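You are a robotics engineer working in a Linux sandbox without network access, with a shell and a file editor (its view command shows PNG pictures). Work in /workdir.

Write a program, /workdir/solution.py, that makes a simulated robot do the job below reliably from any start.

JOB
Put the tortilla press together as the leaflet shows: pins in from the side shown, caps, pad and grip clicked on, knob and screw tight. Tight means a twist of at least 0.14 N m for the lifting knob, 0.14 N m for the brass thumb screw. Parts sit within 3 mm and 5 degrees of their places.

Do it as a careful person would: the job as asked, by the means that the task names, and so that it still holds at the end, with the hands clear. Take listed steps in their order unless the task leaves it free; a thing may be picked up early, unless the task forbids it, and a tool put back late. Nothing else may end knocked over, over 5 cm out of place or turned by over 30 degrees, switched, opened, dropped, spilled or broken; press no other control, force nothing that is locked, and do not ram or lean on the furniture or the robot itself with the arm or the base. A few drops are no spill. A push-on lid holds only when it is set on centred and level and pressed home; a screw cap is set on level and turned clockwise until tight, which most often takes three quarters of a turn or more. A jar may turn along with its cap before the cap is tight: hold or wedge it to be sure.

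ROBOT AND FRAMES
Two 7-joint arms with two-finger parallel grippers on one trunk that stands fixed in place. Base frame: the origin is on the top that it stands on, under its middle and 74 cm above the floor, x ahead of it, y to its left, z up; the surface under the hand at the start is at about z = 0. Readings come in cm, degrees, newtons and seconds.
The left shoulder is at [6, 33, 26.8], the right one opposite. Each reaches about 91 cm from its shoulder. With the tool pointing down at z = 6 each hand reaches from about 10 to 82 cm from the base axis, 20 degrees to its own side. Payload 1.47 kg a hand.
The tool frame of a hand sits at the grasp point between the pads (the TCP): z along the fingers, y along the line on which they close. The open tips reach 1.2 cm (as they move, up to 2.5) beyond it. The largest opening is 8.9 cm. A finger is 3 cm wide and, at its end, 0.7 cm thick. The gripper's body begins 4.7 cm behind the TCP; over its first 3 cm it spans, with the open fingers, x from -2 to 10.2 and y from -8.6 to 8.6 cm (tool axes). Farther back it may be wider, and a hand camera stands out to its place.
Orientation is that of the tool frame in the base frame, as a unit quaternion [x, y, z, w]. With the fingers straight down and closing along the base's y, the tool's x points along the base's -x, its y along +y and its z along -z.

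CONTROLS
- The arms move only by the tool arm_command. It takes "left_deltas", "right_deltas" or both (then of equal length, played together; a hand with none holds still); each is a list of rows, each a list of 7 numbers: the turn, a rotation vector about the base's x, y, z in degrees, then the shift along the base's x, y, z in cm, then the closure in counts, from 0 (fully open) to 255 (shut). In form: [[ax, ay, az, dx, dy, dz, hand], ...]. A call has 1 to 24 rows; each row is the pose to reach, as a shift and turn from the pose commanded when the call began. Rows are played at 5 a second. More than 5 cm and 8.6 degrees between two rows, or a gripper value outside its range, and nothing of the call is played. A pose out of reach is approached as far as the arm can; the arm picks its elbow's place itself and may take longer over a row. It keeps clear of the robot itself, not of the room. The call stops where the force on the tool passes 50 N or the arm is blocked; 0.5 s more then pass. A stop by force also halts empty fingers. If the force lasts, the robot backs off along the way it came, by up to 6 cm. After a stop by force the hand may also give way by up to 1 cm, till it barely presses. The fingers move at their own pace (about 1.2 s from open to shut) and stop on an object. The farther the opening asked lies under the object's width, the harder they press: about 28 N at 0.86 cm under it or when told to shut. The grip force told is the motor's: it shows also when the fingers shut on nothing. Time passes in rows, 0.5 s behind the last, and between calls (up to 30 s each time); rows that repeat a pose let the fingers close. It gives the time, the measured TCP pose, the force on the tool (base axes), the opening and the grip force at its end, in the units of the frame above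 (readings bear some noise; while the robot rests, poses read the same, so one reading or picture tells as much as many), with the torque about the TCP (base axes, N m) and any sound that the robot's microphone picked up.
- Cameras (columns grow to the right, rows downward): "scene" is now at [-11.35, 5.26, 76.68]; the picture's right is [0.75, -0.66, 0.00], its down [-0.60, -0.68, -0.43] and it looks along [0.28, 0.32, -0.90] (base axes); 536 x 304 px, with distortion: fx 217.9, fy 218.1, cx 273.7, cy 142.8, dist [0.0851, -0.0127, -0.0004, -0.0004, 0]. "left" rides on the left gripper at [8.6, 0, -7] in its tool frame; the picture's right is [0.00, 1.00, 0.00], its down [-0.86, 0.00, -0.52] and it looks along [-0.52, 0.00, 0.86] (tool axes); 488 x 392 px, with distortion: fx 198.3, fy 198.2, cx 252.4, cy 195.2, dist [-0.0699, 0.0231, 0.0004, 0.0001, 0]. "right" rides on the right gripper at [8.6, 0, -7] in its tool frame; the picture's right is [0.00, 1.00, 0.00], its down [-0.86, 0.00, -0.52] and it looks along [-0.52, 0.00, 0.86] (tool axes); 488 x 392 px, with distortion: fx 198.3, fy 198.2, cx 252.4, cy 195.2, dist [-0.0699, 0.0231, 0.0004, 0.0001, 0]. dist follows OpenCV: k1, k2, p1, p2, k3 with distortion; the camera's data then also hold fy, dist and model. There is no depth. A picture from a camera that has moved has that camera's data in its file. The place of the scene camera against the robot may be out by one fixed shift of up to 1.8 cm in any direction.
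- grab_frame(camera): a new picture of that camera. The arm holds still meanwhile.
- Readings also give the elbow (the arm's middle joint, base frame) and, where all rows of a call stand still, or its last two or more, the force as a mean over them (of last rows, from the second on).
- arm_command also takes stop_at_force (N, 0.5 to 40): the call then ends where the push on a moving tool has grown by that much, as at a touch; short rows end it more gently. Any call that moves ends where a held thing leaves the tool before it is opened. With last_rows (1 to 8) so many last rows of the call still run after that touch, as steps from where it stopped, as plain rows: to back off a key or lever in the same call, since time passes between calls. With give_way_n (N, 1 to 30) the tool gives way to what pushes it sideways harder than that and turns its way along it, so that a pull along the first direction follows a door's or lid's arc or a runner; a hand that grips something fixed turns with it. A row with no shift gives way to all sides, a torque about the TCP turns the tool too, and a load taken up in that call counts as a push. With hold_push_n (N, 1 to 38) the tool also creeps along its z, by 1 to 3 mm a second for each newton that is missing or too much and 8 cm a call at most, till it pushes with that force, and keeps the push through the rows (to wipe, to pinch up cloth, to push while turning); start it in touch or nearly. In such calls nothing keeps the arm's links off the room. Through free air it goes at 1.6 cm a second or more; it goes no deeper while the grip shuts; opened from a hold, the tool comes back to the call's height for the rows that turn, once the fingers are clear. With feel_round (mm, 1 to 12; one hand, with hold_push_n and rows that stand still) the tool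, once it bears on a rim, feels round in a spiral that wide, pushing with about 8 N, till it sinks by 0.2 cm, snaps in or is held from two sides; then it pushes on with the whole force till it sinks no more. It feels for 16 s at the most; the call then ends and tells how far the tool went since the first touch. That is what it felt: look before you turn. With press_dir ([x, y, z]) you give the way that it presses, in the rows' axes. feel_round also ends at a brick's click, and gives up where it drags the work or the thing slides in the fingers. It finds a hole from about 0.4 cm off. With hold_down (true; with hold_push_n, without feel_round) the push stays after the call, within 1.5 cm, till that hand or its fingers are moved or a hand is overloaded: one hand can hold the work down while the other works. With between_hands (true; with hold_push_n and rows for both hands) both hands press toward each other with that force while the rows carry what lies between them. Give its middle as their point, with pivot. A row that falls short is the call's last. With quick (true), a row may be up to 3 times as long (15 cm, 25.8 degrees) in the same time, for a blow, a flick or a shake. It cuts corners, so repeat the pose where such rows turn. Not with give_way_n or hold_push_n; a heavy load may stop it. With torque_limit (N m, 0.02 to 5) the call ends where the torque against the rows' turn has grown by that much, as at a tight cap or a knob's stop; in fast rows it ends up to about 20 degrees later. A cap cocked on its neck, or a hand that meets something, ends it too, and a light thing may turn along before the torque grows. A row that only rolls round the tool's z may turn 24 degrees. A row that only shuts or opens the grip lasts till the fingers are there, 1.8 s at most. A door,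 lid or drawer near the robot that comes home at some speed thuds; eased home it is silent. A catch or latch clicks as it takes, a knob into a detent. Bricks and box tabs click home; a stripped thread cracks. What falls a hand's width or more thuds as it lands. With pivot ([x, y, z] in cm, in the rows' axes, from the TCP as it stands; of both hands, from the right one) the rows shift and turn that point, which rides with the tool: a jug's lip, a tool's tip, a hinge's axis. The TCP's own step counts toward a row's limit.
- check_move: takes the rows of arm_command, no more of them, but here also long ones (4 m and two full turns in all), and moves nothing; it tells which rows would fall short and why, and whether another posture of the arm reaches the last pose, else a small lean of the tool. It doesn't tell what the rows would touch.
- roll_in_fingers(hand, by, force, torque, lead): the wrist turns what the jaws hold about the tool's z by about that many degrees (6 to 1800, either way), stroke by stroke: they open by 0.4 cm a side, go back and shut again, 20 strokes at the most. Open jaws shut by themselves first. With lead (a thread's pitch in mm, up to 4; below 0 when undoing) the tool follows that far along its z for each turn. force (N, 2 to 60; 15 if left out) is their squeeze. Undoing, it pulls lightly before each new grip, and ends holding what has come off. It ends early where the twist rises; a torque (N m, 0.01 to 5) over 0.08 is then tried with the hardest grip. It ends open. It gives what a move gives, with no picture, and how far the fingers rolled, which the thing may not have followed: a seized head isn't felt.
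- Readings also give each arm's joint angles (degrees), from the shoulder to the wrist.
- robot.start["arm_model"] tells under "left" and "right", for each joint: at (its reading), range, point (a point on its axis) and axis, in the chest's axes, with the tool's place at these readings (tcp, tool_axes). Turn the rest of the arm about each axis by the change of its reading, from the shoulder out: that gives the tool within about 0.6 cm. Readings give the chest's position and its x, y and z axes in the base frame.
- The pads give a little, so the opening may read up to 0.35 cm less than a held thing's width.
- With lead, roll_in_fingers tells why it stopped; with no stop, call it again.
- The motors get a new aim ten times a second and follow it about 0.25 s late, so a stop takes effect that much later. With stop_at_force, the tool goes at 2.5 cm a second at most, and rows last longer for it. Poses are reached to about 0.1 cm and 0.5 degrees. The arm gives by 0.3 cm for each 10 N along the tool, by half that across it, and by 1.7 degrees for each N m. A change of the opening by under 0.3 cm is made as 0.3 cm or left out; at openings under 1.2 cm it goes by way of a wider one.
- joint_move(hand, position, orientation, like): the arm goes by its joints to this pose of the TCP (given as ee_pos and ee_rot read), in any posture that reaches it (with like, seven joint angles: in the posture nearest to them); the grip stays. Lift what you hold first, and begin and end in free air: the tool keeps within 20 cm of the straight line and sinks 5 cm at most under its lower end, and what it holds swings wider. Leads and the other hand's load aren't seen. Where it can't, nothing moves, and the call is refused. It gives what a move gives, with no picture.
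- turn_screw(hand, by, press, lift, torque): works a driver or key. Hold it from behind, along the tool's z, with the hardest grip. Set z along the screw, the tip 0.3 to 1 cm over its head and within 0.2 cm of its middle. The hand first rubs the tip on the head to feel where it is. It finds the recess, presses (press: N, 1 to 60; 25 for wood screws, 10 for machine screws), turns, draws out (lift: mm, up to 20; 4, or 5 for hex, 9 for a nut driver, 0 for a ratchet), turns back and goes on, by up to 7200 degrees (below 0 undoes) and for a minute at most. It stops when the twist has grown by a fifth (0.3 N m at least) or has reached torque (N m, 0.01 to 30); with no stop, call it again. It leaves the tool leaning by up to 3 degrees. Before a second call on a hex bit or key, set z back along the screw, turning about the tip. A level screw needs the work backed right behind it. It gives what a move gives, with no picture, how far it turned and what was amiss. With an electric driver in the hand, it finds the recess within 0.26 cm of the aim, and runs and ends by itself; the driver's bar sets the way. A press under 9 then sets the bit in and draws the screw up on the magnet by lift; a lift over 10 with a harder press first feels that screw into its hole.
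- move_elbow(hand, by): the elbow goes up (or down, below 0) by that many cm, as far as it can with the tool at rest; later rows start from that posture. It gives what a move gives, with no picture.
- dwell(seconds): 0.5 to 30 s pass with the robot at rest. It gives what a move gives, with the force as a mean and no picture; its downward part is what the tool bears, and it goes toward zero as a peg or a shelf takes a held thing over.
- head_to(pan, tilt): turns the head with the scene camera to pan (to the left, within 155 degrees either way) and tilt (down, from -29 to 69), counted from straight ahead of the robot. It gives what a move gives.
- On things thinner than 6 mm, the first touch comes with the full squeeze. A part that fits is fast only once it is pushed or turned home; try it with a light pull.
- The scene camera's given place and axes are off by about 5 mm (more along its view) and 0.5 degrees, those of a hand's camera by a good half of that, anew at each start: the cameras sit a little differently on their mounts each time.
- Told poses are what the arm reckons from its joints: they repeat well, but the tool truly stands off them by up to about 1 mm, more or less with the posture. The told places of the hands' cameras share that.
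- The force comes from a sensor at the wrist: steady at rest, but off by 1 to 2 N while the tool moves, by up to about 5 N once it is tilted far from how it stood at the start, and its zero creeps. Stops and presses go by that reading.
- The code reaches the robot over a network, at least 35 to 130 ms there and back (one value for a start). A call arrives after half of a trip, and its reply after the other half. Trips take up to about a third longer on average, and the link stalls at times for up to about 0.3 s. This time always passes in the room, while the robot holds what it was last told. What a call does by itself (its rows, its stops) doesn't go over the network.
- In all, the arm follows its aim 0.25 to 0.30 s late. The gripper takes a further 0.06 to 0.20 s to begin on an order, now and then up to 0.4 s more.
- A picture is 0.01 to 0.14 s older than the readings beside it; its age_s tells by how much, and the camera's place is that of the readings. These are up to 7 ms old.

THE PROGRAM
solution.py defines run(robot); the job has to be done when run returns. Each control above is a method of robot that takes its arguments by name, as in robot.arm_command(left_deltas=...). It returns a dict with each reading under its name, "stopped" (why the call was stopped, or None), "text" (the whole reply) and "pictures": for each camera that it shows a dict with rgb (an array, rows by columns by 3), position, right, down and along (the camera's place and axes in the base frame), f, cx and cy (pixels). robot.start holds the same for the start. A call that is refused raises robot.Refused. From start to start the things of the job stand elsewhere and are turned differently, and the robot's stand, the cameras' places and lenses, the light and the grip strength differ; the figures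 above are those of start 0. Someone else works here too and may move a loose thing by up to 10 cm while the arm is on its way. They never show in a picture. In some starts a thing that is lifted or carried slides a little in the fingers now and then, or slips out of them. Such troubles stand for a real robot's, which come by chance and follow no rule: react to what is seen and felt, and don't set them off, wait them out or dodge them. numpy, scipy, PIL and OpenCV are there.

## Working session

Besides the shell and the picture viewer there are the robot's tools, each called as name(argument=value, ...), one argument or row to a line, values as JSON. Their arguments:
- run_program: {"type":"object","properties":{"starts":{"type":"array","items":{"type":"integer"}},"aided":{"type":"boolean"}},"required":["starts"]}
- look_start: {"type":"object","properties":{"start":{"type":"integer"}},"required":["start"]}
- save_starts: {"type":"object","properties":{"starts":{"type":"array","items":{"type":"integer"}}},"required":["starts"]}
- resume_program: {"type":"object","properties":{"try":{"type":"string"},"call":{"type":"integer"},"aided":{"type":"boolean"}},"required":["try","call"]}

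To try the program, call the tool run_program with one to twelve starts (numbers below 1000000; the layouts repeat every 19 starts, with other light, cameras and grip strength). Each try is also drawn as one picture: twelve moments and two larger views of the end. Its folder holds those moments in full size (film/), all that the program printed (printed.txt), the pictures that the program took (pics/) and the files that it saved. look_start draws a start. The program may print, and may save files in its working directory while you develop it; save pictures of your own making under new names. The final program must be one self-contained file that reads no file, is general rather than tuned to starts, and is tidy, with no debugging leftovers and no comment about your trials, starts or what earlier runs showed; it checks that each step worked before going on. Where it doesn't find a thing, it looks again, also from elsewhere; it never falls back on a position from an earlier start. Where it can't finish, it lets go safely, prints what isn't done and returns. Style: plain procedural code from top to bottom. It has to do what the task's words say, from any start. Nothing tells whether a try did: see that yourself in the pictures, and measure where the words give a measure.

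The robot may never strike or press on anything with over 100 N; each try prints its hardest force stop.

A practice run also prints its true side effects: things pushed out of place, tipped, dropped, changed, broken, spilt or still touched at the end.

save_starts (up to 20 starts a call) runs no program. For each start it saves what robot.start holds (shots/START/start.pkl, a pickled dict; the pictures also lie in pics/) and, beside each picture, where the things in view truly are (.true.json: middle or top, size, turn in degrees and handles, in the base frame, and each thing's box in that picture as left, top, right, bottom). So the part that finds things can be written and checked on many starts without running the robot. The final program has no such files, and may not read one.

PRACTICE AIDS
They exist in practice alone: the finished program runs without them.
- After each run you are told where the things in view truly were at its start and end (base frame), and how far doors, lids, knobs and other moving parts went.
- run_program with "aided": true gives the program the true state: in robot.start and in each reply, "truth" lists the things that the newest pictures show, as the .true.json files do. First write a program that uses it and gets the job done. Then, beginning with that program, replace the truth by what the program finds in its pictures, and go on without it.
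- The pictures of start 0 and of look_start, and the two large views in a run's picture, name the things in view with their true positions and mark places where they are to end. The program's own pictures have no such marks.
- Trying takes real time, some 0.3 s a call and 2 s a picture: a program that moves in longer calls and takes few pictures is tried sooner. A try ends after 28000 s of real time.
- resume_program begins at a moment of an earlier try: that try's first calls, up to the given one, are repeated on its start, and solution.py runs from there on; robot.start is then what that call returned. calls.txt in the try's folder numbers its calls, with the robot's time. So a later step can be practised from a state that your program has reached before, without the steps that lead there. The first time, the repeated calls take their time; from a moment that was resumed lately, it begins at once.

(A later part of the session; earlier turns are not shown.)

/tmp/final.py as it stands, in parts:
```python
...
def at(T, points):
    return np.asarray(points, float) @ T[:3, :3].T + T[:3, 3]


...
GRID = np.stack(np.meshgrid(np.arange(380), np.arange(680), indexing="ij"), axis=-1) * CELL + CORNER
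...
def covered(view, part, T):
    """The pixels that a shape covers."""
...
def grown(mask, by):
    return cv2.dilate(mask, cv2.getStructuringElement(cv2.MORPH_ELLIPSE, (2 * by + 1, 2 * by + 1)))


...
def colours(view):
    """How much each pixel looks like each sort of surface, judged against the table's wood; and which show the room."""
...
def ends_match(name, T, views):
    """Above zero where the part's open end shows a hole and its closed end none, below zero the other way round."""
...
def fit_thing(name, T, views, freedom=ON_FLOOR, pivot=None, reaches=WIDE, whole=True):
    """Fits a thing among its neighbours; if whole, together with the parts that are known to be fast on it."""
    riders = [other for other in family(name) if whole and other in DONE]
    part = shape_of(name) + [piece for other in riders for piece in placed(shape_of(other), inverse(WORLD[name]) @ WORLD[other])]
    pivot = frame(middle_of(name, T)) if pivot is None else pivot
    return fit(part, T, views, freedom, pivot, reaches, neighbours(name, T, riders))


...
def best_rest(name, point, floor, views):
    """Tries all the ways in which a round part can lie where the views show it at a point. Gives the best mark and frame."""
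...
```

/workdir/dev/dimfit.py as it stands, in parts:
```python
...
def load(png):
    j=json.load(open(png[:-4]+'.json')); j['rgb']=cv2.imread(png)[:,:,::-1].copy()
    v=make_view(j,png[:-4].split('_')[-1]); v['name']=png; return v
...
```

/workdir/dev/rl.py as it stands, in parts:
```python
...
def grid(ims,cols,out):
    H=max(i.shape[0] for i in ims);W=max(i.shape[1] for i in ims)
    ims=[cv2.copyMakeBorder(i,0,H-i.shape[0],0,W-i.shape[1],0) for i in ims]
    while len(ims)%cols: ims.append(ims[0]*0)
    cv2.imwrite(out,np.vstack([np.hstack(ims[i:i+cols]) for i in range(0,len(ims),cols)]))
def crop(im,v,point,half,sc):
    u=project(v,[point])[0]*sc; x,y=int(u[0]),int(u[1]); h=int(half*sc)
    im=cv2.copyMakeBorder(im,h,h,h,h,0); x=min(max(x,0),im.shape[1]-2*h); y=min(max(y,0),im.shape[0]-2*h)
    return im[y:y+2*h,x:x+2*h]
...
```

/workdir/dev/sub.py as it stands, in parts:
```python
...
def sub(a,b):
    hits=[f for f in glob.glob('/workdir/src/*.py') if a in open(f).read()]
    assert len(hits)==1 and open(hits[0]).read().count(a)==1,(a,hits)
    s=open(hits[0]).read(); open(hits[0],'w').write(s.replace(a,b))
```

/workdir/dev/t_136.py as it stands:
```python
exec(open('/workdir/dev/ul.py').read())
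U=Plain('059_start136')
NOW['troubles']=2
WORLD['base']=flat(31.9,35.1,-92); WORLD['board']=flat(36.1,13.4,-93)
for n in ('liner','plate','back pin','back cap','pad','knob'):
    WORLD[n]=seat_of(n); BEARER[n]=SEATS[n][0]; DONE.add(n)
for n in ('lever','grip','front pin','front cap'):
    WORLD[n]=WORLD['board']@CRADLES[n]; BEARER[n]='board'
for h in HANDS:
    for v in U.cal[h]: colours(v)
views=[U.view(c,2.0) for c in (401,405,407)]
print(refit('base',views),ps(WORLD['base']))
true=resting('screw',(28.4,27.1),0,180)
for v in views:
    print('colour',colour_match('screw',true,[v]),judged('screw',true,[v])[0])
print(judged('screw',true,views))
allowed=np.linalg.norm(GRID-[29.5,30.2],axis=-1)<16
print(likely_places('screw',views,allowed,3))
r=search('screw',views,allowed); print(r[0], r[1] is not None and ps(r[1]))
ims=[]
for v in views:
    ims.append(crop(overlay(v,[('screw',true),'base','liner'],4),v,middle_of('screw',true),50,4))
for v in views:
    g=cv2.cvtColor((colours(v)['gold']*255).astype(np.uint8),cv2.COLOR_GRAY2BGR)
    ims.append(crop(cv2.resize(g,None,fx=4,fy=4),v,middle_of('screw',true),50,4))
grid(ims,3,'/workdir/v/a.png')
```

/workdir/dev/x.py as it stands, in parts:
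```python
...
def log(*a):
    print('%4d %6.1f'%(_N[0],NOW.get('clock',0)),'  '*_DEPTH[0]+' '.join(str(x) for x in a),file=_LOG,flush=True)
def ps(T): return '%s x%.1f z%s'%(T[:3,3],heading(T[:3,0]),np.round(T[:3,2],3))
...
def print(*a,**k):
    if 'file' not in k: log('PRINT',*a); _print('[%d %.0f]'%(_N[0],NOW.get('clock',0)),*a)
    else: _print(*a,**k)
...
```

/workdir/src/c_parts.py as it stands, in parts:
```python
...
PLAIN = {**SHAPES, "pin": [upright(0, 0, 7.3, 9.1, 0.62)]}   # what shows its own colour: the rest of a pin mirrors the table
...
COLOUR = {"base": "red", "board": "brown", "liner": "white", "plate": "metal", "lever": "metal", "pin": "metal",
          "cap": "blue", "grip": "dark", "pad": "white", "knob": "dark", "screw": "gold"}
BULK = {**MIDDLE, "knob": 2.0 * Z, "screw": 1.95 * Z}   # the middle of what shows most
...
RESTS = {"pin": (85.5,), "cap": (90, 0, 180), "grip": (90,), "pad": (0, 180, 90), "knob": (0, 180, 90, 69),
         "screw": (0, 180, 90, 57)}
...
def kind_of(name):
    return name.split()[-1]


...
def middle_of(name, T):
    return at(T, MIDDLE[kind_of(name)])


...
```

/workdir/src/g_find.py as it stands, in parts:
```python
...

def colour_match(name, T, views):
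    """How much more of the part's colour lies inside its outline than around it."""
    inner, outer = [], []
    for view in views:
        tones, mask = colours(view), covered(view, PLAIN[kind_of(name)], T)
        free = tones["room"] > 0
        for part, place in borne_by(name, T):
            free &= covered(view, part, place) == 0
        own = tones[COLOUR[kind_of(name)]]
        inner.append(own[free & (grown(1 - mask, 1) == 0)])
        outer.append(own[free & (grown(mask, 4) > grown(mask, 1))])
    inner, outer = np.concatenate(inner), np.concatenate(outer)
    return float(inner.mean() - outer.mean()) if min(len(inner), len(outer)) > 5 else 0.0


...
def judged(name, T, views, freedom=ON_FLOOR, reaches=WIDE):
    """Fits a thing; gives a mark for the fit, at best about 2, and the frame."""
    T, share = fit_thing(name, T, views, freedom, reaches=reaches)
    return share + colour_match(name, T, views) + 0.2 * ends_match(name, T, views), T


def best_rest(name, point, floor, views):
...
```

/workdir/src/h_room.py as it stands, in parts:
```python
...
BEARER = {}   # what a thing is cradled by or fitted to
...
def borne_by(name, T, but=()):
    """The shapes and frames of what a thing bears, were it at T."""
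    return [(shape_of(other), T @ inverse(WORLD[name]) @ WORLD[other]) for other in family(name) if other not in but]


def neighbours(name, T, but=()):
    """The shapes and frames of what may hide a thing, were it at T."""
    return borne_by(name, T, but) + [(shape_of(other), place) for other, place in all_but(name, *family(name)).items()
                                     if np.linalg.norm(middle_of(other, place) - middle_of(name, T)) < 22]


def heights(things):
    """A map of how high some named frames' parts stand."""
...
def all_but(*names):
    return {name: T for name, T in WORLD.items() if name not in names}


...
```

```bash
cd /workdir && cat dev/sub.py
cat > /tmp/ed1.py <<'E'
exec(open('/workdir/dev/sub.py').read())
sub('''def colour_match(name, T, views):
    """How much more of the part's colour lies inside its outline than around it."""
    inner, outer = [], []
    for view in views:
        tones, mask = colours(view), covered(view, PLAIN[kind_of(name)], T)
        free = tones["room"] > 0
        for part, place in borne_by(name, T):
            free &= covered(view, part, place) == 0
        own = tones[COLOUR[kind_of(name)]]
        inner.append(own[free & (grown(1 - mask, 1) == 0)])
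        outer.append(own[free & (grown(mask, 4) > grown(mask, 1))])
    inner, outer = np.concatenate(inner), np.concatenate(outer)
    return float(inner.mean() - outer.mean()) if min(len(inner), len(outer)) > 5 else 0.0
''','''def screens(name, T):
    """As much of a round part's neighbours as stands higher than its bulk, and so may hide it."""
    level = at(T, BULK[kind_of(name)])[2]
    pieces = [at(place, piece["corners"]) for part, place in neighbours(name, T) for piece in part if "corners" in piece]
    return [{"corners": np.maximum(corners, [-np.inf, -np.inf, level])} for corners in pieces if corners[:, 2].max() > level + 0.3]


def colour_match(name, T, views, hiding=()):
    """How much more of the part's colour lies inside its outline than around it. What is hidden counts for little."""
    inner, outer, weights = [], [], []
    for view in views:
        tones, mask = colours(view), covered(view, PLAIN[kind_of(name)], T)
        free = tones["room"] > 0
        for part, place in borne_by(name, T):
            free &= covered(view, part, place) == 0
        own, inside = tones[COLOUR[kind_of(name)]], free & (grown(1 - mask, 1) == 0)
        inner.append(own[inside])
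        weights.append(1 - 0.85 * covered(view, hiding, np.eye(4))[inside])
        outer.append(own[free & (grown(mask, 4) > grown(mask, 1))])
    inner, outer, weights = map(np.concatenate, (inner, outer, weights))
    return float(np.average(inner, weights=weights) - outer.mean()) if min(len(inner), len(outer)) > 5 else 0.0
''')
sub('''    T, share = fit_thing(name, T, views, freedom, reaches=reaches)
    return share + colour_match(name, T, views) + 0.2 * ends_match(name, T, views), T
''','''    T, share = fit_thing(name, T, views, freedom, reaches=reaches)
    hiding = screens(name, T) if kind_of(name) in RESTS and name not in BEARER else ()
    return share + colour_match(name, T, views, hiding) + 0.2 * ends_match(name, T, views), T
''')
E
python3 /tmp/ed1.py; python3 dev/t_136.py; cat dev/t_search.py
```

```text
import glob
def sub(a,b):
    hits=[f for f in glob.glob('/workdir/src/*.py') if a in open(f).read()]
    assert len(hits)==1 and open(hits[0]).read().count(a)==1,(a,hits)
    s=open(hits[0]).read(); open(hits[0],'w').write(s.replace(a,b))
left told [ 0.06  0.01 -0.07] fit [-0.24  0.06  0.62] [ 0.05  0.05 -0.06] share 0.86
right told [-0.03  0.02 -0.06] fit [ 0.26  0.21 -0.09] [ 0.03  0.07 -0.1 ] share 0.74
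True [31.87 35.24  0.  ] x-92.0 z[0. 0. 1.]
colour 0.30468564266298975 1.2925354349745317
colour 0.5017681645284925 1.5093873397199506
colour 0.10017013689721695 0.8420427916781571
(1.3249987239056047, array([[-1.  , -0.  ,  0.  , 28.37],
       [-0.  ,  1.  ,  0.  , 27.19],
       [-0.  ,  0.  , -1.  ,  2.63],
       [ 0.  ,  0.  ,  0.  ,  1.  ]]))
[(array([28.25, 26.75]), np.float64(0.0), 0.7823159694671631)]
0.6575590874840291 [27.3  25.64  0.25] x42.2 z[0.62 0.56 0.55]
"""Offline: repeats the logged searches for round parts, old and changed."""
exec(open('/workdir/dev/rl.py').read())
import re
LEANS.update(screw=(160,),knob=(160,))
for r in sys.argv[1:]:
    R=Run(r); lines=open(R.dir+'/log.txt').read().split('\n'); cs=sorted(R.views)
    for l in lines:
        m=re.match(r'\s*(\d+) +[\d.]+ +search (.*) mark ([\d.]+) (.*)',l)
        if not m or kind_of(m[2]) not in ('screw','knob'): continue
        c,name=int(m[1]),m[2]; prev=[x for x in cs if x<=c]
        far=R.views[prev[-1]]['tool'][2,3]>30
        use=prev[-6:] if far else prev[-3:]
        views=[R.view(x) for x in use]
        truth=[t for x in use for t in R.views[x]['state']['NOW']['truth']]
        if c<45 and far:
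            st=[s for s in R.states if s[0]>=c][0][2]; restore(st); MOUNT.update(R.mount); WORLD.pop(name,None)
        NOW['truth']=truth
        near=None if far else middle_of(name,LOST[name])
        LOST[name]=LOST.get(name); WORLD.pop(name,None)
        _s=search; got=[]
        def search(*a):
            got.append(_s(*a)); return got[-1]
        t0=time.time(); spot(name,views,near); search=_s
        mk,T=got[-1]
        print(r[4:],c,name,'far' if far else 'near','%.2f'%mk,terr(name,T),'| old',m[3],m[4][m[4].find('ERR'):].split('cpu')[0],flush=True)
```

```bash
cd /workdir && cat >> dev/t_136.py <<'E'
hid=screens('screw',true)
ims=[]
for v in views:
    m=covered(v,hid,np.eye(4)); own=covered(v,PLAIN['screw'],true); ins=grown(1-own,1)==0
    im=np.dstack([m*120,colours(v)['gold']*255,ins*200]).astype(np.uint8)
    ims.append(crop(cv2.resize(im,None,fx=6,fy=6,interpolation=cv2.INTER_NEAREST),v,middle_of('screw',true),35,6))
    print(colour_match('screw',true,[v],hid))
grid(ims,3,'/workdir/v/a.png')
_j=judged
def judged(*a,**k):
    r=_j(*a,**k); print('  from',ps(a[1]),'->',ps(r[1]),'%.2f'%r[0]); return r
print(best_rest('screw',np.r_[28.25,26.75,1.6],0,views)[0])
floors = heights({other: T for other, T in all_but('screw').items() if other in ("base", "board", "liner", "plate")})
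print(np.median(floors[np.linalg.norm(GRID - [28.25,26.75], axis=-1) < 1]))
E
python3 dev/t_136.py | tail -22
```

```text
       [ 0.  ,  0.  ,  0.  ,  1.  ]]))
[(array([28.25, 26.75]), np.float64(0.0), 0.7823159694671631)]
0.6575590874840291 [27.3  25.64  0.25] x42.2 z[0.62 0.56 0.55]
0.5368708312007678
0.7109467005065953
0.3659732274289401
  from [27.88 26.68  2.62] x-180.0 z[-0.  0. -1.] -> [27.94 26.73  2.61] x-180.0 z[-0.  0. -1.] 1.04
  from [27.88 26.68  2.62] x-180.0 z[-0.  0. -1.] -> [28.12 26.53  2.8 ] x178.9 z[ 0.12  0.25 -0.96] 1.16
  from [28.56 26.91  0.01] x0.0 z[ 0. -0.  1.] -> [28.7  26.89  0.01] x0.0 z[ 0. -0.  1.] 0.97
  from [28.56 26.91  0.01] x0.0 z[ 0. -0.  1.] -> [29.17 26.76 -0.17] x-0.1 z[-0.13 -0.01  0.99] 1.27
  from [29.75 26.63  0.24] x175.9 z[-0.84  0.06  0.54] -> [29.76 26.74  0.24] x176.4 z[-0.84  0.05  0.54] 1.17
  from [29.75 26.63  0.24] x175.9 z[-0.84  0.06  0.54] -> [29.89 26.82  0.43] x175.7 z[-0.85  0.04  0.53] 1.13
  from [27.37 28.48  1.24] x92.8 z[ 0.42 -0.91 -0.  ] -> [27.43 28.53  1.25] x69.7 z[ 0.42 -0.91 -0.  ] 1.07
  from [27.37 28.48  1.24] x92.8 z[ 0.42 -0.91 -0.  ] -> [28.   28.76  1.47] x94.5 z[ 0.35 -0.94 -0.02] 1.30
  from [29.55 27.42  0.22] x-154.7 z[-0.76 -0.36  0.55] -> [29.68 27.34  0.23] x-158.5 z[-0.78 -0.31  0.55] 1.14
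  from [29.55 27.42  0.22] x-154.7 z[-0.76 -0.36  0.55] -> [30.07 27.44  0.6 ] x-154.7 z[-0.79 -0.38  0.48] 1.19
  from [29.07 28.02  0.25] x-124.7 z[-0.48 -0.69  0.55] -> [29.43 27.85  0.25] x-134.6 z[-0.59 -0.6   0.55] 1.09
  from [29.07 28.02  0.25] x-124.7 z[-0.48 -0.69  0.55] -> [29.96 27.87  0.88] x-121.2 z[-0.64 -0.61  0.47] 1.13
  from [27.12 25.67  0.24] x39.3 z[0.65 0.53 0.55] -> [27.3  25.64  0.25] x42.2 z[0.62 0.56 0.55] 1.18
  from [27.12 25.67  0.24] x39.3 z[0.65 0.53 0.55] -> [27.33 25.86  0.34] x39.0 z[0.66 0.47 0.58] 1.26
1.1752431180168659
0.0
```

View /workdir/v/a.png

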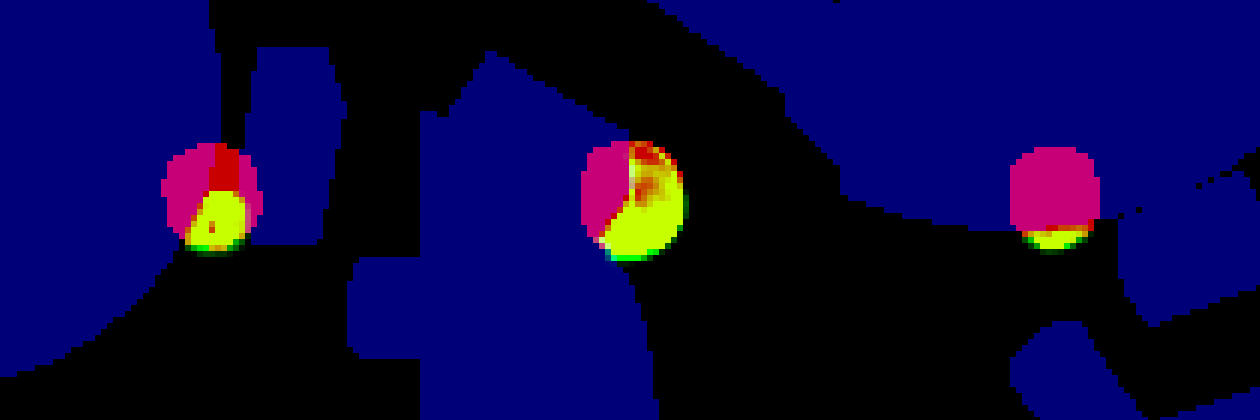

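```bash
cd /workdir && cat > dev/t_linyaw.py <<'E'
import pickle,sys,numpy as np
for r in sys.argv[1:]:
    d=pickle.load(open('/workdir/runs/%s/log.pkl'%r,'rb')); last=None; out=[]
    for v in d['views']:
        t={x['name']:x for x in v['state']['NOW'].get('truth') or []}
        if 'press liner' in t and 'press base' in t and t['press liner']['centre'][2]>3.2 and t['press liner']['centre'][2]<3.6:
            y=round((t['press liner']['yaw']-t['press base']['yaw']+180)%360-180)
            if y!=last: out.append('%d:%d'%(v['call'],y)); last=y
    print(r,' '.join(out))
E
python3 dev/t_linyaw.py $(cd runs; ls -d 057_* 058_*); grep -n -E "way_to_shove|closed on base|PRINT" runs/058_start124/log.txt runs/057_start125/log.txt | cut -c1-220
```

```text
057_start116 44:-1 61:1
057_start117 71:0
057_start118 63:0
057_start119 46:0
057_start120 45:0
057_start121 71:0 349:-1
057_start122 66:0
057_start123 45:0
057_start124 51:-1 65:1 164:0
057_start125 68:0 322:4
057_start126 65:0
057_start127 62:0
058_start116 45:0 60:1 231:2 344:1
058_start118 64:0
058_start120 46:-1
058_start121 67:0 167:-1
058_start122 78:-1 92:-2 228:2
058_start124 77:0 317:5
058_start125 63:0
058_start127 65:0
runs/058_start124/log.txt:33:  27   74.7     closed on base gap 5.80 at [35.93 24.15  3.44] x-2.5 z[-0.01 -0.   -1.  ]
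runs/058_start124/log.txt:56:  45  105.3 PRINT liner: the liner is not where it was
runs/058_start124/log.txt:98:  77  166.3     way_to_shove base None
runs/058_start124/log.txt:142: 104  202.2     way_to_shove base None
runs/058_start124/log.txt:177: 127  237.7     way_to_shove base None
runs/058_start124/log.txt:194: 143  259.8     PRINT INJECT 1
runs/058_start124/log.txt:197: 148  266.9 PRINT back cap: the back cap injected: left beside the base
runs/058_start124/log.txt:218: 161  290.8     way_to_shove back cap None
runs/058_start124/log.txt:220: 161  290.8     way_to_shove base None cpu 2.1
runs/058_start124/log.txt:233: 176  314.9 PRINT back cap: the back cap has turned in the fingers
runs/058_start124/log.txt:288: 215  380.6 PRINT back cap: the back pin has slid back
runs/058_start124/log.txt:318: 246  442.4 PRINT back cap: the back cap has not clicked
runs/058_start124/log.txt:337: 265  483.1 PRINT back cap: the back cap is not on its seat
runs/058_start124/log.txt:367: 288  533.3     way_to_shove back cap None
runs/058_start124/log.txt:369: 288  533.3     way_to_shove base right 11.6 [23.76 15.19  3.83] x90.0 z[ 0.  0. -1.] -> [27.04 23.94  3.83] cpu 2.1
runs/058_start124/log.txt:375: 298  567.5 PRINT back cap: the right hand did not get to [24. 15.  4.]
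runs/058_start124/log.txt:380: 298  567.5     way_to_shove back cap None
runs/058_start124/log.txt:382: 298  567.5     way_to_shove base left 12.1 [23.76 15.19  3.83] x-90.0 z[ 0.  0. -1.] -> [27.04 23.94  3.83] cpu 1.9
runs/058_start124/log.txt:442: 360  704.7 PRINT cpu 107
runs/058_start124/log.txt:443: 360  704.7 PRINT back cap home
runs/057_start125/log.txt:34:  34   88.4     closed on base gap 5.79 at [35.08 16.38  3.42] x-11.4 z[-0.  0. -1.]
runs/057_start125/log.txt:80:  68  141.7     way_to_shove base None
runs/057_start125/log.txt:124:  95  183.2     way_to_shove base None
runs/057_start125/log.txt:161: 124  227.6 PRINT back pin: the back pin does not go home
runs/057_start125/log.txt:172: 128  231.1     way_to_shove base None
runs/057_start125/log.txt:189: 141  253.6     PRINT INJECT 1
runs/057_start125/log.txt:192: 146  261.1 PRINT back cap: the back cap injected: left beside the base
runs/057_start125/log.txt:233: 178  309.9 PRINT back cap: the back cap is held the wrong way round
runs/057_start125/log.txt:322: 252  446.4 PRINT back cap: the back cap is not on its seat
runs/057_start125/log.txt:381: 309  541.0     way_to_shove back cap None
runs/057_start125/log.txt:383: 309  541.0     way_to_shove base left 1.9 [26.19  6.34  3.83] x-120.0 z[ 0.  0. -1.] -> [28.55 11.06  3.83] cpu 2.6
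runs/057_start125/log.txt:403: 328  588.9     way_to_shove back cap right 4.5 [38.26  9.91  3.  ] x90.0 z[ 0.    0.5  -0.87] -> [44.56  9.91  3.  ]
runs/057_start125/log.txt:505: 426  798.3 PRINT cpu 116
runs/057_start125/log.txt:506: 426  798.3 PRINT back cap home
```

```bash
cd /workdir && sed -n 360,400p runs/058_start124/log.txt | cut -c1-230; echo; sed -n 378,402p runs/057_start125/log.txt | cut -c1-230; echo; grep -n -B6 -A3 "did not get to" runs/058_start116/log.txt | cut -c1-200 | head -80
```

```text
 287  533.3   travelled left [30.61 20.54 11.43] x-179.6 z[ 0.17 -0.   -0.98] q[  43.  -38.  -17.  171.  -24.   39. -133.]
 288  533.3   look left [30.61 20.54 11.43] x-179.6 z[ 0.17 -0.   -0.98]
 288  533.3   search back cap mark 1.09 [34.83 21.44  0.81] x71.5 z[-0.08 -1.   -0.  ] ERR [-0.04  0.06  0.01] tilt 90/90 cpu 1.1
 288  533.3 == work_on back cap
 288  533.3   fetch back cap
 288  533.3     way_to_seat None
 288  533.3     way_by_table None cpu 3.1
 288  533.3     way_to_shove back cap None
 288  533.3     roomier [29.36 31.79  0.  ] x-93.1 z[0. 0. 1.] 6.7 from [27.36 24.79  0.  ] x-93.1 z[0. 0. 1.] cramp 6.8
 288  533.3     way_to_shove base right 11.6 [23.76 15.19  3.83] x90.0 z[ 0.  0. -1.] -> [27.04 23.94  3.83] cpu 2.1
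 292  550.3     . joint r [45.99, -34.98, 38.1] F [ 0.2 -0.8  0. ] gap 8.83   t=552.1
 293  556.6     travelled right [23.77 15.21 11.78] x89.8 z[ 0. -0. -1.] q[ 38.  19.  34. 115. -14.  50. -10.]
 296  563.2     . arm_c r [23.81, 15.18, 6.29] F [-0.6 -1.2  0.6] gap 0.0 stopped in row 4 (right hand): the force on the tool changed by as muc  t=564.8
 297  564.8     . arm_c r [23.78, 15.16, 6.25] F [-0.3 -1.1  0. ] gap 0.0 stopped in row 2 (right hand): the force on the tool changed by as muc  t=565.9
 297  565.9     push left 0.92 lim 3 at [23.78 15.16  6.25]
 298  567.5 PRINT back cap: the right hand did not get to [24. 15.  4.]
 298  567.5 == work_on back cap
 298  567.5   fetch back cap
 298  567.5     way_to_seat None
 298  567.5     way_by_table None cpu 2.8
 298  567.5     way_to_shove back cap None
 298  567.5     roomier [29.36 31.79  0.  ] x-93.1 z[0. 0. 1.] 6.7 from [27.36 24.79  0.  ] x-93.1 z[0. 0. 1.] cramp 6.8
 298  567.5     way_to_shove base left 12.1 [23.76 15.19  3.83] x-90.0 z[ 0.  0. -1.] -> [27.04 23.94  3.83] cpu 1.9
 300  574.0     . joint r [23.67, 15.2, 18.05] F [ 0.  -1.  -0.3] gap 0.0   t=575.5
 303  580.8     . joint l [26.04, 77.09, 37.96] F [ 0.4 -0.4  0. ] gap 3.44   t=582.4
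 305  589.1     travelled left [23.77 15.22 11.87] x-89.8 z[-0. -0. -1.] q[ 21. -40.  27. 167.  22.  51. -62.]
 308  597.4     push left 0.09 lim 3 at [23.82 15.13  5.29]
 309  599.8     push left 0.07 lim 3 at [23.7  15.2   3.39]
 311  601.1     . arm_c l [25.8, 20.28, 3.56] F [ -5.1 -13.2  -1. ] gap 0.0   t=605.7
 312  605.7     . arm_c l [26.89, 23.7, 3.48] F [ -4.9 -11.   -2.3] gap 0.0   t=608.9
 312  608.9     push left 0.29 lim 32 at [26.89 23.7   3.48]
 314  611.6 == work_on back cap
 314  611.6   find base
 316  616.2     travelled left [35.9  32.54 20.38] x-0.2 z[-0.18  0.   -0.98] q[-25. -26.  23. 142.   9.  72.  -8.]
 317  616.2     look left [35.9  32.54 20.38] x-0.2 z[-0.18  0.   -0.98]
 318  618.8     travelled left [32.99 37.4  20.27] x60.1 z[-0.08 -0.15 -0.98] q[-38. -35.  21. 149.  19.  73.  31.]
 319  618.8     look left [32.99 37.4  20.27] x60.1 z[-0.08 -0.15 -0.98]
 320  623.4     travelled left [33.06 27.68 20.35] x-60.0 z[-0.09  0.15 -0.98] q[ -6. -34.  20. 149.   4.  70. -51.]
 321  623.4     look left [33.06 27.68 20.35] x-60.0 z[-0.09  0.15 -0.98]
 321  623.4     search base mark 1.35 [30.16 32.45 -0.07] x-97.4 z[-0. -0.  1.] ERR [0.06 0.04 0.17] yaw -0.4 cpu 14.6
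 321  623.4 == work_on back cap

 309  541.0   fetch back cap
 309  541.0     way_to_seat None
 309  541.0     way_by_table left cost 23.6 start-tool [40.51  9.68  3.05] x90.0 z[ 0.    0.5  -0.87] goal-tool [36.21 32.75  3.75] x0.0 z[-0.71  0.   -0.71] cpu 2.4
 309  541.0     way_to_shove back cap None
 309  541.0     roomier [33.78 21.52  0.  ] x-101.5 z[0. 0. 1.] 1.3 from [31.78 17.52  0.  ] x-101.5 z[0. 0. 1.] cramp 0.2
 309  541.0     way_to_shove base left 1.9 [26.19  6.34  3.83] x-120.0 z[ 0.  0. -1.] -> [28.55 11.06  3.83] cpu 2.6
 311  555.0     travelled left [26.24  6.34 11.84] x-119.9 z[ 0.  0. -1.] q[ 31. -17.  22. 153.   9.  43. -74.]
 314  563.4     push left 0.04 lim 3 at [26.17  6.33  5.36]
 315  565.9     push left 0.03 lim 3 at [26.2   6.32  3.4 ]
 317  566.9     . arm_c l [28.45, 10.59, 3.6] F [ -6.6 -12.1  -1.7] gap 0.0   t=571.4
 317  571.4     push left 0.48 lim 32 at [28.45 10.59  3.6 ]
 319  574.2 == work_on back cap
 319  574.2   find base
 321  578.6     travelled left [32.19 21.89 21.01] x-30.0 z[ 0.14 -0.09 -0.98] q[  4. -48.  16. 160.  17.  59. -22.]
 322  578.6     look left [32.19 21.89 21.01] x-30.0 z[ 0.14 -0.09 -0.98]
 323  581.5     travelled left [38.56 23.87 20.28] x29.8 z[-0.15 -0.08 -0.98] q[-16. -20.  26. 138.  15.  69.  30.]
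 324  581.5     look left [38.56 23.87 20.28] x29.8 z[-0.15 -0.08 -0.98]
 326  582.9     . joint l [38.59, 23.85, 20.28] F [ 0.2 -0.3  0.1] gap 0.0   t=584.3
 327  588.9     travelled left [33.67 15.45 20.29] x-89.9 z[-0.01  0.18 -0.98] q[ 33. -21.   4. 141.  -7.  66. -50.]
 328  588.9     look left [33.67 15.45 20.29] x-89.9 z[-0.01  0.18 -0.98]
 328  588.9     search base mark 1.56 [32.62 18.8  -0.05] x-101.8 z[0. 0. 1.] ERR [-0.08  0.01  0.19] yaw 0.2 cpu 13.4
 328  588.9 == work_on back cap
 328  588.9   fetch back cap
 328  588.9     way_to_seat None
 328  588.9     way_by_table left cost 23.6 start-tool [40.69 11.62  3.84] x-110.0 z[-0.24 -0.66 -0.71] goal-tool [36.71 34.25  3.07] x-0.0 z[-0.5   0.   -0.87] cpu 3.2

293- 235  492.9     way_to_shove back cap right 7.3 [25.6  39.59  3.  ] x-90.0 z[ 0.    0.5  -0.87] -> [28.75 34.13  3.  ]
294- 239  523.0     travelled right [25.66 39.54 10.85] x-90.3 z[-0.01  0.5  -0.87] q[ 65.  47.  11.  81.   4.  24. 158.]
295- 241  529.9     push left 0.09 lim 3 at [25.6  39.59  4.59]
296- 242  529.9     . arm_c r [25.56, 39.61, 3.91] F [1.1 0.3 0.3] gap 0.0 stopped in row 5 (right hand): the force on the tool changed by as muc  t=531.6
297- 243  531.6     . arm_c r [25.55, 39.63, 3.88] F [1.1 0.2 0.1] gap 0.0 stopped in row 3 (right hand): the force on the tool changed by as muc  t=532.9
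298- 243  532.9     push left 1.28 lim 3 at [25.55 39.63  3.88]
299: 244  534.6 PRINT back cap: the right hand did not get to [26. 40.  3.]
300- 244  534.6 == work_on back cap
301- 244  534.6   fetch back cap
302- 244  534.6     way_to_seat None
--
304- 244  534.6     way_to_shove back cap right 9.1 [25.6  39.59  3.  ] x90.0 z[ 0.    0.5  -0.87] -> [28.75 34.13  3.  ]
305- 248  547.8     travelled right [25.58 39.6  10.98] x90.1 z[-0.    0.5  -0.87] q[ 42.  57.  45.  78. -45.  32.   6.]
306- 250  554.7     push left 0.08 lim 3 at [25.63 39.52  4.47]
307- 251  554.7     . arm_c r [25.55, 39.67, 3.88] F [ 0.7  0.3 -0.1] gap 0.0 stopped in row 5 (right hand): the force on the tool changed by as muc  t=556.4
308- 252  556.4     . arm_c r [25.57, 39.59, 3.87] F [ 0.7 -0.2  0.1] gap 0.0 stopped in row 3 (right hand): the force on the tool changed by as muc  t=557.6
309- 252  557.6     push left 1.27 lim 3 at [25.57 39.59  3.87]
310: 253  559.4 PRINT back cap: the right hand did not get to [26. 40.  3.]
311- 253  559.4 == work_on back cap
312- 253  559.4   fetch back cap
313- 253  559.4     way_to_seat None
--
316- 255  565.4     . joint r [25.63, 38.93, 18.02] F [ 1.5  0.1 -0.3] gap 0.0   t=567.4
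317- 260  581.6     travelled left [25.57 39.54 10.95] x-89.8 z[ 0.    0.5  -0.86] q[ -4. -49.  19. 179. -19.  55. -70.]
318- 262  588.5     push left 0.05 lim 3 at [25.64 39.58  4.53]
319- 263  588.5     . arm_c l [25.62, 39.6, 3.82] F [ 0.1 -0.3  0.8] gap 0.0 stopped in row 5 (left hand): the force on the tool changed by as much  t=590.1
320- 264  590.1     . arm_c l [25.61, 39.6, 3.81] F [0.  0.1 0.9] gap 0.0 stopped in row 2 (left hand): the force on the tool changed by as much  t=591.2
321- 264  591.2     push left 1.21 lim 3 at [25.61 39.6   3.81]
322: 265  592.9 PRINT back cap: the left hand did not get to [26. 40.  3.]
323- 265  592.9 == work_on back cap
324- 265  592.9   fetch back cap
325- 265  592.9     way_to_seat None
--
327- 265  592.9     way_to_shove back cap left 13.2 [25.6  39.59  3.  ] x90.0 z[ 0.    0.5  -0.87] -> [28.75 34.13  3.  ]
328- 269  607.1     travelled left [25.58 39.57 11.03] x90.2 z[-0.    0.49 -0.87] q[ 22. -48. -13. 176. -43.  66. 127.]
329- 271  614.1     push left 0.05 lim 3 at [25.64 39.57  4.51]
330- 272  614.1     . arm_c l [25.56, 39.65, 3.85] F [ 0.4 -0.1  0.4] gap 0.0 stopped in row 5 (left hand): the force on the tool changed by as much  t=615.7
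331- 273  615.7     . arm_c l [25.55, 39.63, 3.83] F [0.3 0.  0.1] gap 0.0 stopped in row 2 (left hand): the force on the tool changed by as much  t=616.8
332- 273  616.8     push left 1.23 lim 3 at [25.55 39.63  3.83]
333: 274  618.5 PRINT back cap: the left hand did not get to [26. 40.  3.]
334- 274  618.5 == work_on back cap
335- 274  618.5   fetch back cap
336- 274  618.5     way_to_seat None
--
339- 278  629.4     . joint r [45.96, -35.02, 38.03] F [ 1.3 -0.1  0.1] gap 0.0   t=631.0
340- 281  640.6     travelled right [25.61 39.55 10.93] x-90.0 z[ 0.    0.5  -0.87] q[ 64.  47.  13.  81.   1.  24. 160.]
341- 283  647.4     push left 0.04 lim 3 at [25.61 39.63  4.5 ]
342- 284  647.4     . arm_c r [25.61, 39.61, 3.85] F [1.2 0.1 0.4] gap 0.0 stopped in row 6 (right hand): the force on the tool changed by as muc  t=649.1
343- 285  649.1     . arm_c r [25.62, 39.59, 3.76] F [ 0.9  0.3 -0.2] gap 0.0 stopped in row 3 (right hand): the force on the tool changed by as muc  t=650.5
344- 285  650.5     push left 1.16 lim 3 at [25.62 39.59  3.76]
345: 286  652.2 PRINT back cap: the right hand did not get to [26. 40.  3.]
346- 286  652.2 == work_on back cap
347- 286  652.2   fetch back cap
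348- 286  652.2     way_to_seat None
```

```bash
cd /workdir && ls && ls src old dev | head -200 && wc -l src/*.py && md5sum old/solution_059.py solution.py
```

```text
all_true.txt
dev
old
pics
runs
shots
solution.py
src
start0
v
dev:
cam.py
dimfit.py
e1.py
e10.py
e11.py
e12.py
e13.py
e14.py
e15.py
e16.py
e2.py
e20.py
e21.py
e22.py
e3.py
e4.py
e40.py
e41.py
e42.py
e5.py
e50.py
e6.py
e60.py
e61.py
e62.py
e63.py
e64.py
e65.py
e66.py
e7.py
e70.py
e71.py
e8.py
e9.py
ed.py
emb.py
end047.txt
f1.py
f2.py
f3.py
f4.py
f5.py
f6.py
f7.py
g1.py
g2.py
g3.py
g4.py
g5.py
g6.py
g7.py
g8.py
g9.py
kin.py
lay.py
lg.sh
lib0.py
logs.py
mk.sh
mont.py
mounts21.pkl
ov.py
p1.py
p2.py
p3.py
rl.py
sub.py
t117.py
t117b.py
t117c.py
t_136.py
t_17.py
t_art.py
t_bear3.py
t_bearer.py
t_bearer2.py
t_c.py
t_caps.py
t_chk.py
t_end.py
t_endtxt.py
t_flip.py
t_flip2.py
t_hinge.py
t_hole.py
t_hole2.py
t_leaf.py
t_linyaw.py
t_load.py
t_load2.py
t_mount.py
t_mount2.py
t_pin.py
t_pl.py
t_plan.py
t_plan2.py
t_search.py
t_seat.py
ul.py
view.py
x.py

old:
f_motion_old.py
solution_047.py
solution_059.py
solution_final.py
src1
src2
src_027
src_032
src_036
src_038
src_041
src_044
src_045
src_047
src_054
src_058
x_old.py

src:
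a_head.py
b_shapes.py
c_parts.py
d_fit.py
e_fit.py
f_arms.py
g_find.py
h_room.py
i_plan.py
j_motion.py
k_watch.py
l_steps.py
m_secure.py
n_run.py
    69 src/a_head.py
   100 src/b_shapes.py
   154 src/c_parts.py
    63 src/d_fit.py
   101 src/e_fit.py
    68 src/f_arms.py
   229 src/g_find.py
   123 src/h_room.py
   267 src/i_plan.py
   201 src/j_motion.py
   210 src/k_watch.py
   203 src/l_steps.py
   172 src/m_secure.py
    60 src/n_run.py
  2020 total
2acea3db4ec2b9294118043779886852  old/solution_059.py
ff2bc51775f7f6c0139a36623d539c52  solution.py
```

```bash
cd /workdir && cp old/solution_059.py solution.py
```

```text
(no output)
```

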